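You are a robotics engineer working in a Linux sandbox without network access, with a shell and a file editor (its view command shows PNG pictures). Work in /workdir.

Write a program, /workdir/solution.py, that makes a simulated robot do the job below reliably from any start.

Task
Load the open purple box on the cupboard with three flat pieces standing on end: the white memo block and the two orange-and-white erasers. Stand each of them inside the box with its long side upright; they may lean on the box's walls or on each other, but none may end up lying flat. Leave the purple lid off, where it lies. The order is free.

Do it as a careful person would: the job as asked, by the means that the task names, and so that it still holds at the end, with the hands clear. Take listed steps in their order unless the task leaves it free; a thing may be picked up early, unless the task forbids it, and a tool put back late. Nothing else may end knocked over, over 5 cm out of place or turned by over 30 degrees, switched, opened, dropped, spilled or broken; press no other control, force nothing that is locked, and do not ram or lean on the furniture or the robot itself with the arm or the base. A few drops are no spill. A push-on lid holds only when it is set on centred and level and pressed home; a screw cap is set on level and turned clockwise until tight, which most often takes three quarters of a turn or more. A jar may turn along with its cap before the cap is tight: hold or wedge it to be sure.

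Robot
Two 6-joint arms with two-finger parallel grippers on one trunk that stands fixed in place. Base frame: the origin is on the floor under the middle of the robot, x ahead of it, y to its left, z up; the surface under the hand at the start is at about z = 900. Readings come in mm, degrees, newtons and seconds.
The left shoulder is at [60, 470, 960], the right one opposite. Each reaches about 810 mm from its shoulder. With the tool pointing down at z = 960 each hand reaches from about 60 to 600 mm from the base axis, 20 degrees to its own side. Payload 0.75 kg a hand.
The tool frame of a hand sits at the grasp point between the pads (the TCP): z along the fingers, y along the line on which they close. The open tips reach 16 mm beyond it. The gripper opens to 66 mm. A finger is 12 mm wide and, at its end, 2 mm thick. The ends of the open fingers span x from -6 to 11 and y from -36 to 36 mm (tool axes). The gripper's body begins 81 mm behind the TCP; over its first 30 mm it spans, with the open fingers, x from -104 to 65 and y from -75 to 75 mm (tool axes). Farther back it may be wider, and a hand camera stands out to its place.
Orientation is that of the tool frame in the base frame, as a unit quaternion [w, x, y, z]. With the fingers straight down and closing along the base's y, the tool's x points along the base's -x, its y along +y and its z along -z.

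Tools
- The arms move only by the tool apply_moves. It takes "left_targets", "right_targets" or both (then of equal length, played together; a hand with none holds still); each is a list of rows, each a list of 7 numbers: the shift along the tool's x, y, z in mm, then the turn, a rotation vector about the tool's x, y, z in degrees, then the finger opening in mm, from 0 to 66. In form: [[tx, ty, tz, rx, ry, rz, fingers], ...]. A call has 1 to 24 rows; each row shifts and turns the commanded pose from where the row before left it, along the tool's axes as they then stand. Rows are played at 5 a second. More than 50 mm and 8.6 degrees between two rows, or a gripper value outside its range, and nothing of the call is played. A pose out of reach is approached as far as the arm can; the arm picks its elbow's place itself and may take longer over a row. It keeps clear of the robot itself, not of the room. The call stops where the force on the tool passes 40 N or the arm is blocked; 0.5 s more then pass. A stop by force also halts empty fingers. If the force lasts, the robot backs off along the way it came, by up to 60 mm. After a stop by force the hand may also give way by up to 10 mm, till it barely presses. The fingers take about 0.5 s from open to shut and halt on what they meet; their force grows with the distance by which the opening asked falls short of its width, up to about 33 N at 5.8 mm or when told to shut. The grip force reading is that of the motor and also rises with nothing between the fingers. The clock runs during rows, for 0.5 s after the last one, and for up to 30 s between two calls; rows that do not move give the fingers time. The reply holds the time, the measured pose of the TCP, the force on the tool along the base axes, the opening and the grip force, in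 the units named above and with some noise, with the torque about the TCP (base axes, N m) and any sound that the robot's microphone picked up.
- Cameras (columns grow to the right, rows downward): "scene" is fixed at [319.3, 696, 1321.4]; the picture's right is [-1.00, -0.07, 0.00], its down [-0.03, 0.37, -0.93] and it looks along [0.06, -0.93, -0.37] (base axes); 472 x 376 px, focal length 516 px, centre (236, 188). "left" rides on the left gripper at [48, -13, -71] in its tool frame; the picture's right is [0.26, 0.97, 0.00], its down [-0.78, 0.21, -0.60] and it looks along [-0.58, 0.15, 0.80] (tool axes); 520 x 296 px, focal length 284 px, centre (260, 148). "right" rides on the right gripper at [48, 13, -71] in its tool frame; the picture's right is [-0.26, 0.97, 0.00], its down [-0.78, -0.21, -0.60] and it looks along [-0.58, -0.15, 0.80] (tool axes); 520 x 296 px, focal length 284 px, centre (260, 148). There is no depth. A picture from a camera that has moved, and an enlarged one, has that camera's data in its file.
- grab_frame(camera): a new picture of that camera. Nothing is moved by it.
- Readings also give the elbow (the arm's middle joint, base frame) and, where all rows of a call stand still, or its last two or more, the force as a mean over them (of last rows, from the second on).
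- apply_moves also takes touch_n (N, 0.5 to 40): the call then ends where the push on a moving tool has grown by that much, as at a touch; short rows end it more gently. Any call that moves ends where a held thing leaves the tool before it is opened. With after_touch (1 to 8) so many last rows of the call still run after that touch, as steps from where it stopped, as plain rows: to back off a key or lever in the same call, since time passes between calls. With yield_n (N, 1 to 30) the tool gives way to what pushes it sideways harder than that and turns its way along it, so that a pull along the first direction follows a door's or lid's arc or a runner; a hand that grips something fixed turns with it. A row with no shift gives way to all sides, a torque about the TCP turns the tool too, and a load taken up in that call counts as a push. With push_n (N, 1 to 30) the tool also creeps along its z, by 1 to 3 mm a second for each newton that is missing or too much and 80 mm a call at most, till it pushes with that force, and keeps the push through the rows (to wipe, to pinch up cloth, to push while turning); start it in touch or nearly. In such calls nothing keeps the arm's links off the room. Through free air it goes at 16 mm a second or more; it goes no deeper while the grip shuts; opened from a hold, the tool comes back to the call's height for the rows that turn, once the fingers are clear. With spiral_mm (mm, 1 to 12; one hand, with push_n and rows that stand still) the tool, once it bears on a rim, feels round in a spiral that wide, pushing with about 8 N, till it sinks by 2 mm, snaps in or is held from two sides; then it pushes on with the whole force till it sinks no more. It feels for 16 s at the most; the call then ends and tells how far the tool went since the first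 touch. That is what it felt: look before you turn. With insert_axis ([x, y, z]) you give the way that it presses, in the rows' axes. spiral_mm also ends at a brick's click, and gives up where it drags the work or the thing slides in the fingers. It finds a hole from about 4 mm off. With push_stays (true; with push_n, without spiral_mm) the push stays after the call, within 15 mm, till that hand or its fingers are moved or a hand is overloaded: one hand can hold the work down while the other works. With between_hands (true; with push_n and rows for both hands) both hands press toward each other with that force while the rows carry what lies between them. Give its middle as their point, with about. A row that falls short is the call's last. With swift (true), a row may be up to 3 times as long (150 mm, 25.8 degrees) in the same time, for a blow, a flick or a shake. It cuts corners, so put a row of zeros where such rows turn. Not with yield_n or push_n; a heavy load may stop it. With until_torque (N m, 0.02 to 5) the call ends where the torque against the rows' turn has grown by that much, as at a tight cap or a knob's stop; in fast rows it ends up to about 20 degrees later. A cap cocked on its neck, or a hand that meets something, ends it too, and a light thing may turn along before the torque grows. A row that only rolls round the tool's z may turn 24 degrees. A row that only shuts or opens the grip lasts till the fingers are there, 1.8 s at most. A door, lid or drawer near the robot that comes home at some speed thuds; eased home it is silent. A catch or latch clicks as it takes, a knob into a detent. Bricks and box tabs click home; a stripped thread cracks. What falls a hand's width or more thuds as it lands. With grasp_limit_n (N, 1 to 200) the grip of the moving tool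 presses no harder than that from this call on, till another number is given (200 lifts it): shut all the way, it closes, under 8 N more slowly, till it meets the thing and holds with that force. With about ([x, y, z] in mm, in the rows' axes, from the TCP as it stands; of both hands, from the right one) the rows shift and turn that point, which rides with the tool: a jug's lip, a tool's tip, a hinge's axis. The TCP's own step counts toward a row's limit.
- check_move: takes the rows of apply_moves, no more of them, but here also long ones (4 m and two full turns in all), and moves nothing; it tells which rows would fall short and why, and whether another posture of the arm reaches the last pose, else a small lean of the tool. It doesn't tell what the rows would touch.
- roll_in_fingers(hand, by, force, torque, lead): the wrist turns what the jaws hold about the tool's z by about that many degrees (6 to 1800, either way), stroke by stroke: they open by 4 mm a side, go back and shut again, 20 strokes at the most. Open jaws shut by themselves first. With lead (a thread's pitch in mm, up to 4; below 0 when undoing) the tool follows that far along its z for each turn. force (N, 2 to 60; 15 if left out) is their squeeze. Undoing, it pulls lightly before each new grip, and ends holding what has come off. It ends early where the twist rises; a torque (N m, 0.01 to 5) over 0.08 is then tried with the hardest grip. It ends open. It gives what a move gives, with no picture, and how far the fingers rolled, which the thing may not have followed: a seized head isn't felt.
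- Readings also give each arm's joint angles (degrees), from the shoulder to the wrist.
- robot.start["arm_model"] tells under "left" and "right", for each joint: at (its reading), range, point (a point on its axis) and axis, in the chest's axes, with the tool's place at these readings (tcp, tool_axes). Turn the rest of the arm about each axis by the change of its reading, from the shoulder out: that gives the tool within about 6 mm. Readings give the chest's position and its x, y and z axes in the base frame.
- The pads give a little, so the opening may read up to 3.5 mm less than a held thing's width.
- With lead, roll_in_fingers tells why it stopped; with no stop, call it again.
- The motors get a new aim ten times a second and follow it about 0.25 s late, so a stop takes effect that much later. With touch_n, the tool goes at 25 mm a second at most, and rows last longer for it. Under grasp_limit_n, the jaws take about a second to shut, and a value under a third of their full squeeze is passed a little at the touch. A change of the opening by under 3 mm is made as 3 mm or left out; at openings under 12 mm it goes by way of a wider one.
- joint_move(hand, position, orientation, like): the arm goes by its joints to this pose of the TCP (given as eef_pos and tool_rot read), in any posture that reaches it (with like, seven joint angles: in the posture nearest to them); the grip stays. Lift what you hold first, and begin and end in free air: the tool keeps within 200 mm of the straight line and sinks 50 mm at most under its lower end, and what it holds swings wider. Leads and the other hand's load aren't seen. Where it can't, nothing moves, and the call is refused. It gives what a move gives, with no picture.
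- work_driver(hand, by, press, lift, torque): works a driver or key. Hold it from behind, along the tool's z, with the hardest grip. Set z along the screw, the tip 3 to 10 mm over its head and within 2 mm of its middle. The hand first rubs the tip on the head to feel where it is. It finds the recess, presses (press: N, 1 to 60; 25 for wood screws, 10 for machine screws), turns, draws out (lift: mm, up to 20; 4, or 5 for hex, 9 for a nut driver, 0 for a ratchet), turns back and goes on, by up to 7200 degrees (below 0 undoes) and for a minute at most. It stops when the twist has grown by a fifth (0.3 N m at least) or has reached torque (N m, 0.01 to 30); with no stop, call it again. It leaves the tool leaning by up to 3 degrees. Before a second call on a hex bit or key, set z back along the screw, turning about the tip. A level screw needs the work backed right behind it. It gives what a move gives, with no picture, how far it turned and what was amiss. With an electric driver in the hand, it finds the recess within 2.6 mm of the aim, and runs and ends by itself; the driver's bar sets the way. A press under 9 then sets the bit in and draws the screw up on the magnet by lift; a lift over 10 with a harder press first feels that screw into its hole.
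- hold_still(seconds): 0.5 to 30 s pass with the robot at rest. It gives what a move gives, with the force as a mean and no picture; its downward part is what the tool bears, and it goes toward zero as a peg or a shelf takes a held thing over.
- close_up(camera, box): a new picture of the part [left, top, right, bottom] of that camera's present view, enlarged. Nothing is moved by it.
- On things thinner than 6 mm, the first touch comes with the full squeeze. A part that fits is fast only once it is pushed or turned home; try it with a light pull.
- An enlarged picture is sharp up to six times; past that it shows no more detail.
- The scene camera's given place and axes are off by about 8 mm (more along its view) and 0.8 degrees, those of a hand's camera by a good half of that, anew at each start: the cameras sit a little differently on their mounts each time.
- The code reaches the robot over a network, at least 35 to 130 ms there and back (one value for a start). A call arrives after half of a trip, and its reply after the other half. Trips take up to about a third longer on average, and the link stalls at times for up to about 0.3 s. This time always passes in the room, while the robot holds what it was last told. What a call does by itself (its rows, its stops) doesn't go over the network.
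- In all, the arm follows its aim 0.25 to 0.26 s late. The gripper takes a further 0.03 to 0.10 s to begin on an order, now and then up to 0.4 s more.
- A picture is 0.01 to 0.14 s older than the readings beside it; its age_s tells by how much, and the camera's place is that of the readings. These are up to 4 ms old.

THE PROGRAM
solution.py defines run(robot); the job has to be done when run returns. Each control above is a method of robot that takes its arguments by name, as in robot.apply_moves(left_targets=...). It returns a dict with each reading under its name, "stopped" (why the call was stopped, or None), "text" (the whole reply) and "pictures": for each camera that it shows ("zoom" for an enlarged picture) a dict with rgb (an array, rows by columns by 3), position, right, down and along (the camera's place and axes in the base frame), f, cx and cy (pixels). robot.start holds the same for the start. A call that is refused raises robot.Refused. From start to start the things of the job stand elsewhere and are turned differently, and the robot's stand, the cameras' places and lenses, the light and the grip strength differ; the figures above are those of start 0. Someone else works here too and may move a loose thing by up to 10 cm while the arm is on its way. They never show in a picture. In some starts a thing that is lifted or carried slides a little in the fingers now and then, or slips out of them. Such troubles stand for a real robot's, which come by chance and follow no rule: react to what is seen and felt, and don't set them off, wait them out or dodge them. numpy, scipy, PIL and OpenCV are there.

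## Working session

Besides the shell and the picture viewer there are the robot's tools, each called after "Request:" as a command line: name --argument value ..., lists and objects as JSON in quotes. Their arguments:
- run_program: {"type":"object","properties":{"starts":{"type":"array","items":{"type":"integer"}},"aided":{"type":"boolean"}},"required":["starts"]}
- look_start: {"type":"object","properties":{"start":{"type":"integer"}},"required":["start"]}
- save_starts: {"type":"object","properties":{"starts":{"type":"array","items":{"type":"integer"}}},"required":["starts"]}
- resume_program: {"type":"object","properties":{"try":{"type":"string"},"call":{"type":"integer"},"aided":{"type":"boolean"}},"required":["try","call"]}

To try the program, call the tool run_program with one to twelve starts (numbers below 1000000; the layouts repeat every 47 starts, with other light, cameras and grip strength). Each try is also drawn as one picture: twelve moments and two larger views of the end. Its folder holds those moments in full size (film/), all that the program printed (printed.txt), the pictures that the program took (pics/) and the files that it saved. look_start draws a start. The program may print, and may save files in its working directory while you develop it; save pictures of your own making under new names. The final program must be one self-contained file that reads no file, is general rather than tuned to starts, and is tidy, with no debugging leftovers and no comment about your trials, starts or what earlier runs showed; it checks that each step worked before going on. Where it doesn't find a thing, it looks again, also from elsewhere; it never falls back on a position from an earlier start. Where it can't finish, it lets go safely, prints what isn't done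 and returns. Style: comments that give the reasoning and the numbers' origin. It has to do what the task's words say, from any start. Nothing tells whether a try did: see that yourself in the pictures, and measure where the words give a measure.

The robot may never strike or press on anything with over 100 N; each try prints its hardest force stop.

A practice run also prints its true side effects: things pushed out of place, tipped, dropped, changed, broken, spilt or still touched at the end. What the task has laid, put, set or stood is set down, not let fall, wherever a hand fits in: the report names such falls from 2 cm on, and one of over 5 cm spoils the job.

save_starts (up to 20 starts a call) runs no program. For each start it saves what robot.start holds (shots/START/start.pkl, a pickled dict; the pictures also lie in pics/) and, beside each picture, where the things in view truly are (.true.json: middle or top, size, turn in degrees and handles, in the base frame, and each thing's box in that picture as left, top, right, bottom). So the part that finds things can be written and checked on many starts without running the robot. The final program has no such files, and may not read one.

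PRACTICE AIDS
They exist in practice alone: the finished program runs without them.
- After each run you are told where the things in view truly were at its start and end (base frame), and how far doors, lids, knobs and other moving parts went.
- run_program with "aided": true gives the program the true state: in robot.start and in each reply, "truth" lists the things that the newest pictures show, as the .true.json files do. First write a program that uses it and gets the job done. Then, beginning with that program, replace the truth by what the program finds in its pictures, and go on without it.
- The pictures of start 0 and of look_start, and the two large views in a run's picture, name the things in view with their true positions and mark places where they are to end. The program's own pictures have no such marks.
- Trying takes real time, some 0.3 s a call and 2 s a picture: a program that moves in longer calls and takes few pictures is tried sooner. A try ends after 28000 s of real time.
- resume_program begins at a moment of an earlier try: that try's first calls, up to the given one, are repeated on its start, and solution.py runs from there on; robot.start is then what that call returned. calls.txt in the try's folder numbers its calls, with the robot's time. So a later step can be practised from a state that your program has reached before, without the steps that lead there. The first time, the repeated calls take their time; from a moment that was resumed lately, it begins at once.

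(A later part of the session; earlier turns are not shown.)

Request:
run_program --starts '[5012,5013,5014,5015,5016,5017,5018,5019,5020,5021,5022,5023]'

```text
start 5012: the program ran to its end; ended at 388 s after 382 calls; force stops 0; side effects: none; picture: runs/078_start5012/film.png
truly, at the start (base frame, mm): memo block middle [514.0, 180.0, 907.0], turned 178.0 degrees; eraser middle [365.0, 149.0, 906.0], turned 139.0 degrees; eraser middle [372.0, 10.0, 906.0], turned 176.0 degrees; slotted lid middle [580.0, -190.0, 904.0], turned 0.0 degrees; notebook middle [580.0, 380.0, 906.0], turned 90.0 degrees; slot box middle [663.0, 36.0, 929.0], turned -55.0 degrees; book middle [543.0, 526.0, 1017.0], turned -90.0 degrees
truly, at the end (base frame, mm): memo block middle [654.0, 47.0, 945.0], turned 35.0 degrees; eraser middle [684.0, 42.0, 935.0], turned 134.0 degrees; eraser middle [651.0, 18.0, 935.0], turned 135.0 degrees; book middle [543.0, 526.0, 1017.0], turned -90.0 degrees; book middle [543.0, 563.0, 1017.0], turned -90.0 degrees; slotted lid middle [580.0, -190.0, 904.0], turned 0.0 degrees
Trouble: the left arm stopped in row 7 (left hand): the held thing left the tool; the commanded pose is now the measured one.
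All three pieces were stood in the box.

start 5013: the simulator could not run this start; take another

start 5014: the program ran to its end; ended at 829 s after 781 calls; force stops 0; side effects: none; picture: runs/078_start5014/film.png
truly, at the start (base frame, mm): memo block middle [712.0, 212.0, 907.0], turned -128.0 degrees; eraser middle [469.0, 341.0, 906.0], turned 40.0 degrees; eraser middle [402.0, -38.0, 906.0], turned -131.0 degrees; slot box middle [471.0, 173.0, 929.0], turned -10.0 degrees
truly, at the end (base frame, mm): memo block middle [493.0, 169.0, 945.0], turned 80.0 degrees; slot box top [472.0, 173.0, 904.0], turned -10.0 degrees; eraser middle [504.0, 147.0, 935.0], turned 169.0 degrees; eraser middle [510.0, 183.0, 935.0], turned -11.0 degrees; slot box middle [472.0, 173.0, 929.0], turned -10.0 degrees
Trouble: the eraser is no longer where it was.
All three pieces were stood in the box.

start 5015: the program ran to its end; ended at 399 s after 386 calls; force stops 0; side effects: none; picture: runs/078_start5015/film.png
truly, at the start (base frame, mm): memo block middle [530.0, 143.0, 907.0], turned -119.0 degrees; eraser middle [359.0, 37.0, 906.0], turned -54.0 degrees; eraser middle [423.0, -189.0, 906.0], turned -114.0 degrees; glue stick middle [380.0, 550.0, 948.0], turned 0.0 degrees; book middle [543.0, 550.0, 1017.0], turned -90.0 degrees; book middle [543.0, 513.0, 1017.0], turned -90.0 degrees; book middle [543.0, 477.0, 1017.0], turned -90.0 degrees; slot box middle [546.0, -86.0, 929.0], turned -94.0 degrees; slotted lid middle [580.0, -240.0, 904.0], turned 0.0 degrees
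truly, at the end (base frame, mm): memo block middle [559.0, -96.0, 945.0], turned 56.0 degrees; slot box top [547.0, -86.0, 904.0], turned -94.0 degrees; eraser middle [532.0, -50.0, 935.0], turned 9.0 degrees; eraser middle [582.0, -96.0, 935.0], turned 9.0 degrees; glue stick middle [380.0, 550.0, 948.0], turned 0.0 degrees; book middle [543.0, 477.0, 1017.0], turned -90.0 degrees; book middle [543.0, 513.0, 1017.0], turned -90.0 degrees; book middle [543.0, 550.0, 1017.0], turned -90.0 degrees; notebook middle [580.0, 330.0, 906.0], turned 90.0 degrees; slotted lid middle [580.0, -240.0, 904.0], turned 0.0 degrees
truly, parts that move: right cupboard door slides from 0 (shut) to 335 (open) mm: 0 at the start, 0 to 0 on the way, 0 at the end
Trouble: the left arm stopped in row 1 (left hand): the held thing left the tool; the commanded pose is now the measured one.
Trouble: the left arm stopped in row 5 (left hand): the held thing left the tool; the commanded pose is now the measured one.
All three pieces were stood in the box.

start 5016: the program ran to its end; ended at 581 s after 538 calls; force stops 0; side effects: none; picture: runs/078_start5016/film.png
truly, at the start (base frame, mm): memo block middle [529.0, 238.0, 907.0], turned 146.0 degrees; eraser middle [384.0, 184.0, 906.0], turned 98.0 degrees; eraser middle [368.0, -19.0, 906.0], turned 23.0 degrees; notebook middle [580.0, 380.0, 906.0], turned 90.0 degrees; slot box middle [588.0, -62.0, 929.0], turned 11.0 degrees; book middle [543.0, 526.0, 1017.0], turned -90.0 degrees; slotted lid middle [580.0, -190.0, 904.0], turned 0.0 degrees; book middle [543.0, 563.0, 1017.0], turned -90.0 degrees; glue stick middle [380.0, 600.0, 948.0], turned 0.0 degrees; book middle [543.0, 600.0, 1017.0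], turned -90.0 degrees
truly, at the end (base frame, mm): memo block middle [589.0, -67.0, 945.0], turned -144.0 degrees; eraser middle [616.0, -74.0, 935.0], turned 165.0 degrees; eraser middle [627.0, -68.0, 935.0], turned 165.0 degrees; glue stick middle [380.0, 600.0, 948.0], turned 0.0 degrees; book middle [543.0, 526.0, 1017.0], turned -90.0 degrees; book middle [543.0, 563.0, 1017.0], turned -90.0 degrees; book middle [543.0, 600.0, 1017.0], turned -90.0 degrees; notebook middle [580.0, 380.0, 906.0], turned 90.0 degrees
Trouble: the right arm stopped in row 1 (right hand): the held thing left the tool; the commanded pose is now the measured one.
Trouble: the right arm stopped in row 1 (right hand): the held thing left the tool; the commanded pose is now the measured one.
All three pieces were stood in the box. The last look did not show one eraser.

start 5017: the simulator could not run this start; take another

start 5018: the program ran to its end; ended at 437 s after 405 calls; force stops 0; side effects: none; picture: runs/078_start5018/film.png
truly, at the start (base frame, mm): memo block middle [445.0, 182.0, 907.0], turned 148.0 degrees; eraser middle [469.0, -57.0, 906.0], turned -104.0 degrees; eraser middle [432.0, -166.0, 906.0], turned -113.0 degrees; slot box middle [577.0, -55.0, 929.0], turned -20.0 degrees; slotted lid middle [580.0, -190.0, 904.0], turned 0.0 degrees; notebook middle [580.0, 380.0, 906.0], turned 90.0 degrees
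truly, at the end (base frame, mm): memo block middle [564.0, -52.0, 945.0], turned -111.0 degrees; slot box top [578.0, -56.0, 904.0], turned -21.0 degrees; eraser middle [598.0, -24.0, 935.0], turned 44.0 degrees; eraser middle [607.0, -74.0, 935.0], turned -136.0 degrees; glue stick middle [380.0, 600.0, 948.0], turned 0.0 degrees; book middle [543.0, 526.0, 1017.0], turned -90.0 degrees; book middle [543.0, 563.0, 1017.0], turned -90.0 degrees; book middle [543.0, 600.0, 1017.0], turned -90.0 degrees; notebook middle [580.0, 380.0, 906.0], turned 90.0 degrees
Trouble: the eraser is no longer where it was.
All three pieces were stood in the box.

start 5019: the program ran to its end; ended at 437 s after 427 calls; force stops 0; side effects: none; picture: runs/078_start5019/film.png
truly, at the start (base frame, mm): memo block middle [527.0, 145.0, 907.0], turned -179.0 degrees; eraser middle [405.0, 6.0, 906.0], turned 35.0 degrees; eraser middle [482.0, -77.0, 906.0], turned -27.0 degrees; glue stick middle [430.0, 600.0, 948.0], turned 0.0 degrees; book middle [593.0, 600.0, 1017.0], turned -90.0 degrees; book middle [593.0, 563.0, 1017.0], turned -90.0 degrees; book middle [593.0, 526.0, 1017.0], turned -90.0 degrees; slotted lid middle [630.0, -190.0, 904.0], turned 0.0 degrees; slot box middle [645.0, -34.0, 929.0], turned -22.0 degrees
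truly, at the end (base frame, mm): memo block middle [629.0, -23.0, 945.0], turned 53.0 degrees; eraser middle [660.0, -43.0, 935.0], turned -104.0 degrees; eraser middle [668.0, -35.0, 935.0], turned -104.0 degrees; glue stick middle [430.0, 600.0, 948.0], turned 0.0 degrees; book middle [593.0, 526.0, 1017.0], turned -90.0 degrees; book middle [593.0, 563.0, 1017.0], turned -90.0 degrees; book middle [593.0, 600.0, 1017.0], turned -90.0 degrees; notebook middle [630.0, 380.0, 906.0], turned 90.0 degrees
truly, parts that move: right cupboard door slides from 0 (shut) to 335 (open) mm: 0 at the start, 0 to 0 on the way, 0 at the end
Trouble: the eraser is no longer where it was.
Trouble: the left arm stopped in row 6 (left hand): the held thing left the tool; the commanded pose is now the measured one.
Trouble: the left arm stopped in row 4 (left hand): the held thing left the tool; the commanded pose is now the measured one.
All three pieces were stood in the box.

start 5020: the program ran to its end; ended at 561 s after 529 calls; force stops 12, the hardest at 40 N; side effects: none; picture: runs/078_start5020/film.png
truly, at the start (base frame, mm): memo block middle [619.0, 254.0, 907.0], turned -180.0 degrees; eraser middle [471.0, 178.0, 906.0], turned -170.0 degrees; eraser middle [443.0, -124.0, 906.0], turned 98.0 degrees; glue stick middle [380.0, 650.0, 948.0], turned 0.0 degrees; book middle [543.0, 650.0, 1017.0], turned -90.0 degrees; book middle [543.0, 613.0, 1017.0], turned -90.0 degrees; book middle [543.0, 576.0, 1017.0], turned -90.0 degrees; slotted lid middle [580.0, -140.0, 904.0], turned 0.0 degrees; slot box middle [649.0, 13.0, 929.0], turned -90.0 degrees
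truly, at the end (base frame, mm): memo block middle [643.0, 20.0, 945.0], turned 35.0 degrees; slot box top [649.0, 13.0, 904.0], turned -90.0 degrees; eraser middle [656.0, -14.0, 935.0], turned -116.0 degrees; eraser middle [640.0, -2.0, 935.0], turned -116.0 degrees; glue stick middle [380.0, 650.0, 948.0], turned 0.0 degrees; book middle [543.0, 576.0, 1017.0], turned -90.0 degrees; book middle [543.0, 613.0, 1017.0], turned -90.0 degrees; notebook middle [580.0, 430.0, 906.0], turned 90.0 degrees; book middle [543.0, 650.0, 1017.0], turned -90.0 degrees
All three pieces were stood in the box. The last look did not show one eraser.

start 5021: the program ran to its end; ended at 338 s after 326 calls; force stops 0; side effects: none; picture: runs/078_start5021/film.png
truly, at the start (base frame, mm): memo block middle [668.0, 221.0, 907.0], turned -155.0 degrees; slot box top [471.0, 161.0, 904.0], turned 82.0 degrees; eraser middle [413.0, 297.0, 906.0], turned -174.0 degrees; eraser middle [338.0, -90.0, 906.0], turned -42.0 degrees; slot box middle [471.0, 161.0, 929.0], turned 82.0 degrees; notebook middle [580.0, 480.0, 906.0], turned 90.0 degrees; book middle [543.0, 626.0, 1017.0], turned -90.0 degrees; slotted lid middle [580.0, -90.0, 904.0], turned 0.0 degrees; book middle [543.0, 663.0, 1017.0], turned -90.0 degrees; glue stick middle [380.0, 700.0, 948.0], turned 0.0 degrees; book middle [543.0, 700.0, 1017.0], turned -90.0 degrees
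truly, at the end (base frame, mm): memo block middle [469.0, 126.0, 945.0], turned -4.0 degrees; slot box top [471.0, 161.0, 904.0], turned 82.0 degrees; eraser middle [510.0, 163.0, 935.0], turned 126.0 degrees; eraser middle [465.0, 195.0, 935.0], turned 125.0 degrees; slot box middle [471.0, 161.0, 929.0], turned 82.0 degrees; book middle [543.0, 626.0, 1017.0], turned -90.0 degrees; glue stick middle [380.0, 700.0, 948.0], turned 0.0 degrees; notebook middle [580.0, 480.0, 906.0], turned 90.0 degrees; book middle [543.0, 663.0, 1017.0], turned -90.0 degrees; book middle [543.0, 700.0, 1017.0], turned -90.0 degrees
All three pieces were stood in the box.

start 5022: the program ran to its end; ended at 498 s after 508 calls; force stops 0; side effects: none; picture: runs/078_start5022/film.png
truly, at the start (base frame, mm): memo block middle [460.0, 166.0, 907.0], turned 68.0 degrees; eraser middle [438.0, 11.0, 906.0], turned -47.0 degrees; eraser middle [431.0, -81.0, 906.0], turned -13.0 degrees; slotted lid middle [580.0, -240.0, 904.0], turned 0.0 degrees; notebook middle [580.0, 330.0, 906.0], turned 90.0 degrees
truly, at the end (base frame, mm): memo block middle [655.0, -53.0, 945.0], turned 129.0 degrees; slot box top [664.0, -47.0, 904.0], turned -146.0 degrees; eraser middle [688.0, -58.0, 935.0], turned 121.0 degrees; eraser middle [659.0, -26.0, 935.0], turned 120.0 degrees; book middle [543.0, 476.0, 1017.0], turned -90.0 degrees; book middle [543.0, 513.0, 1017.0], turned -90.0 degrees; notebook middle [580.0, 330.0, 906.0], turned 90.0 degrees; slotted lid middle [580.0, -240.0, 904.0], turned 0.0 degrees
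truly, parts that move: right cupboard door slides from 0 (shut) to 335 (open) mm: 0 at the start, 0 to 0 on the way, 0 at the end
All three pieces were stood in the box. The last look did not show one eraser.

start 5023: the program ran to its end; ended at 402 s after 384 calls; force stops 0; side effects: none; picture: runs/078_start5023/film.png
truly, at the start (base frame, mm): memo block middle [481.0, 254.0, 907.0], turned -130.0 degrees; eraser middle [440.0, 51.0, 906.0], turned 62.0 degrees; eraser middle [418.0, -128.0, 906.0], turned 136.0 degrees; slot box middle [560.0, 28.0, 929.0], turned -101.0 degrees; slotted lid middle [630.0, -140.0, 904.0], turned 0.0 degrees
truly, at the end (base frame, mm): memo block middle [577.0, 18.0, 945.0], turned 59.0 degrees; slot box top [560.0, 29.0, 904.0], turned -101.0 degrees; eraser middle [556.0, 65.0, 935.0], turned 180.0 degrees; eraser middle [594.0, 14.0, 935.0], turned 0.0 degrees; notebook middle [630.0, 430.0, 906.0], turned 90.0 degrees
truly, parts that move: right cupboard door slides from 0 (shut) to 335 (open) mm: 0 at the start, 0 to 0 on the way, 0 at the end
Trouble: the eraser is no longer where it was.
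All three pieces were stood in the box.
```

```bash
cd /workdir && md5sum solution.py final_073.py && awk 'length>120' solution.py | wc -l && grep -nE "open\(|truth|pickle|/workdir|start [0-9]|TODO" solution.py; n=0; for d in runs/07[3-8]_*; do [ -s $d/printed.txt ] && grep -q "All three" $d/printed.txt && n=$((n+1)); done; echo "reported done: $n"; echo "slips: $(cat runs/07[3-8]_*/printed.txt 2>/dev/null | grep -c 'held thing left') in $(grep -l 'held thing left' runs/07[3-8]_*/printed.txt | wc -l) tries"; cat runs/07[3-8]_*/printed.txt | sed -E 's/row [0-9]+/row N/; s/(left|right) (arm|hand)/X \2/g' | grep -vE '^\s*$' | cut -c1-110 | sort | uniq -c | sort -rn
```

```text
2b4b70a94fd9baf1a276b207a7443010  solution.py
2b4b70a94fd9baf1a276b207a7443010  final_073.py
0
reported done: 64
slips: 29 in 18 tries
     41 All three pieces were stood in the box.
     29 Trouble: the X arm stopped in row N (X hand): the held thing left the tool; the commanded pose is now the meas
     23 All three pieces were stood in the box. The last look did not show one eraser.
     20 Trouble: the eraser is no longer where it was.
      2 Trouble: there is no way into the box with the eraser as it is held.
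      2 Trouble: the eraser is not quite where it was.
      1 Trouble: the memo block is not quite where it was.
      1 Trouble: the memo block is no longer where it was.
      1 Trouble: the memo block does not sit in the fingers as it was taken.
      1 Trouble: the eraser does not sit in the fingers as it was taken.
      1 Trouble: the X arm stopped in row N (X hand): the force on the tool passed its limit at 40 N (the readings are
      1 Trouble: a pose is out of the X arm's reach.
```

View /workdir/runs/078_start5020/film.png

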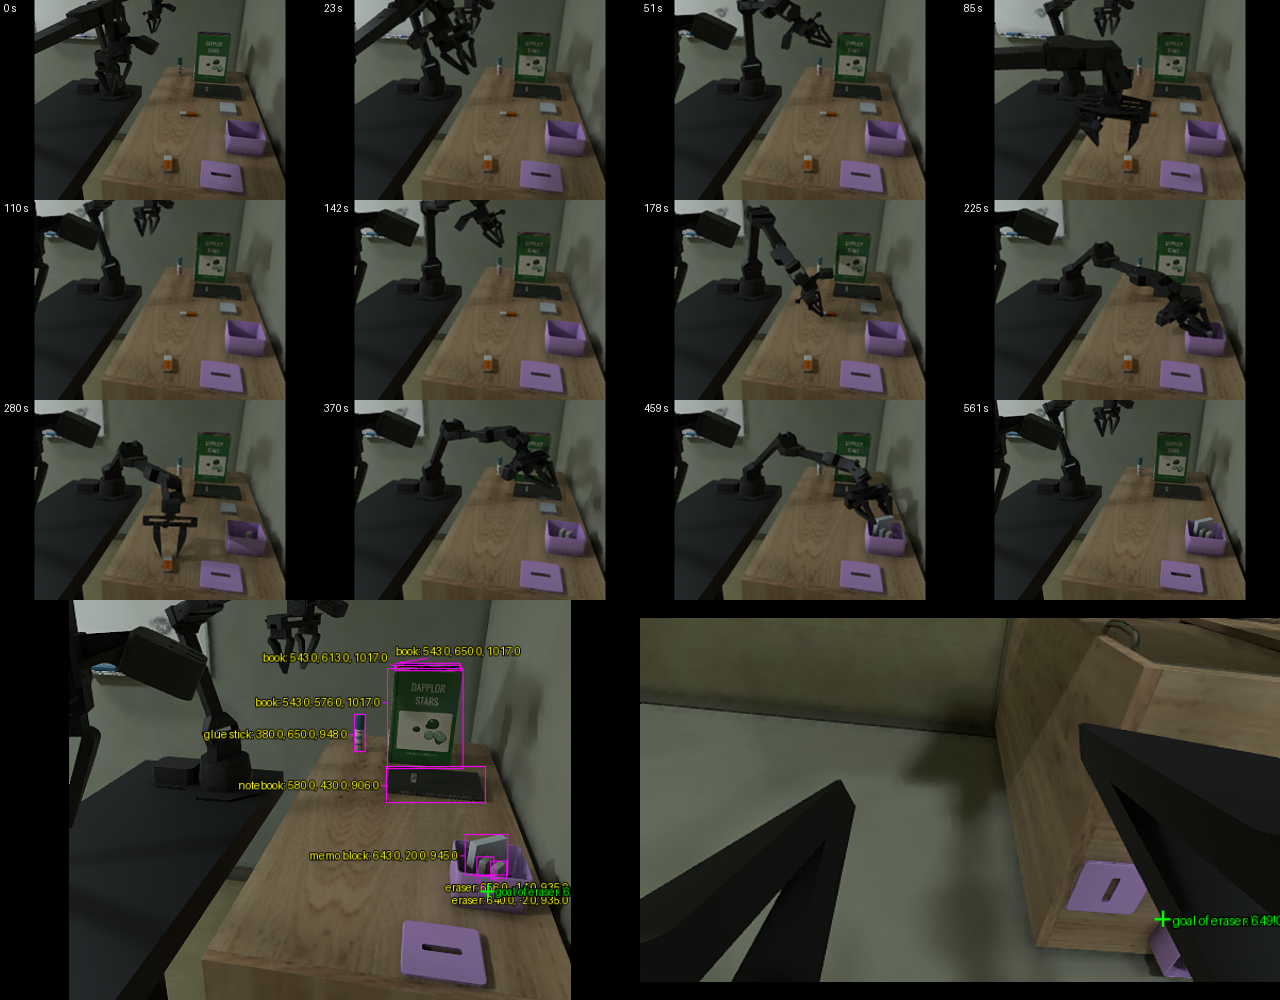

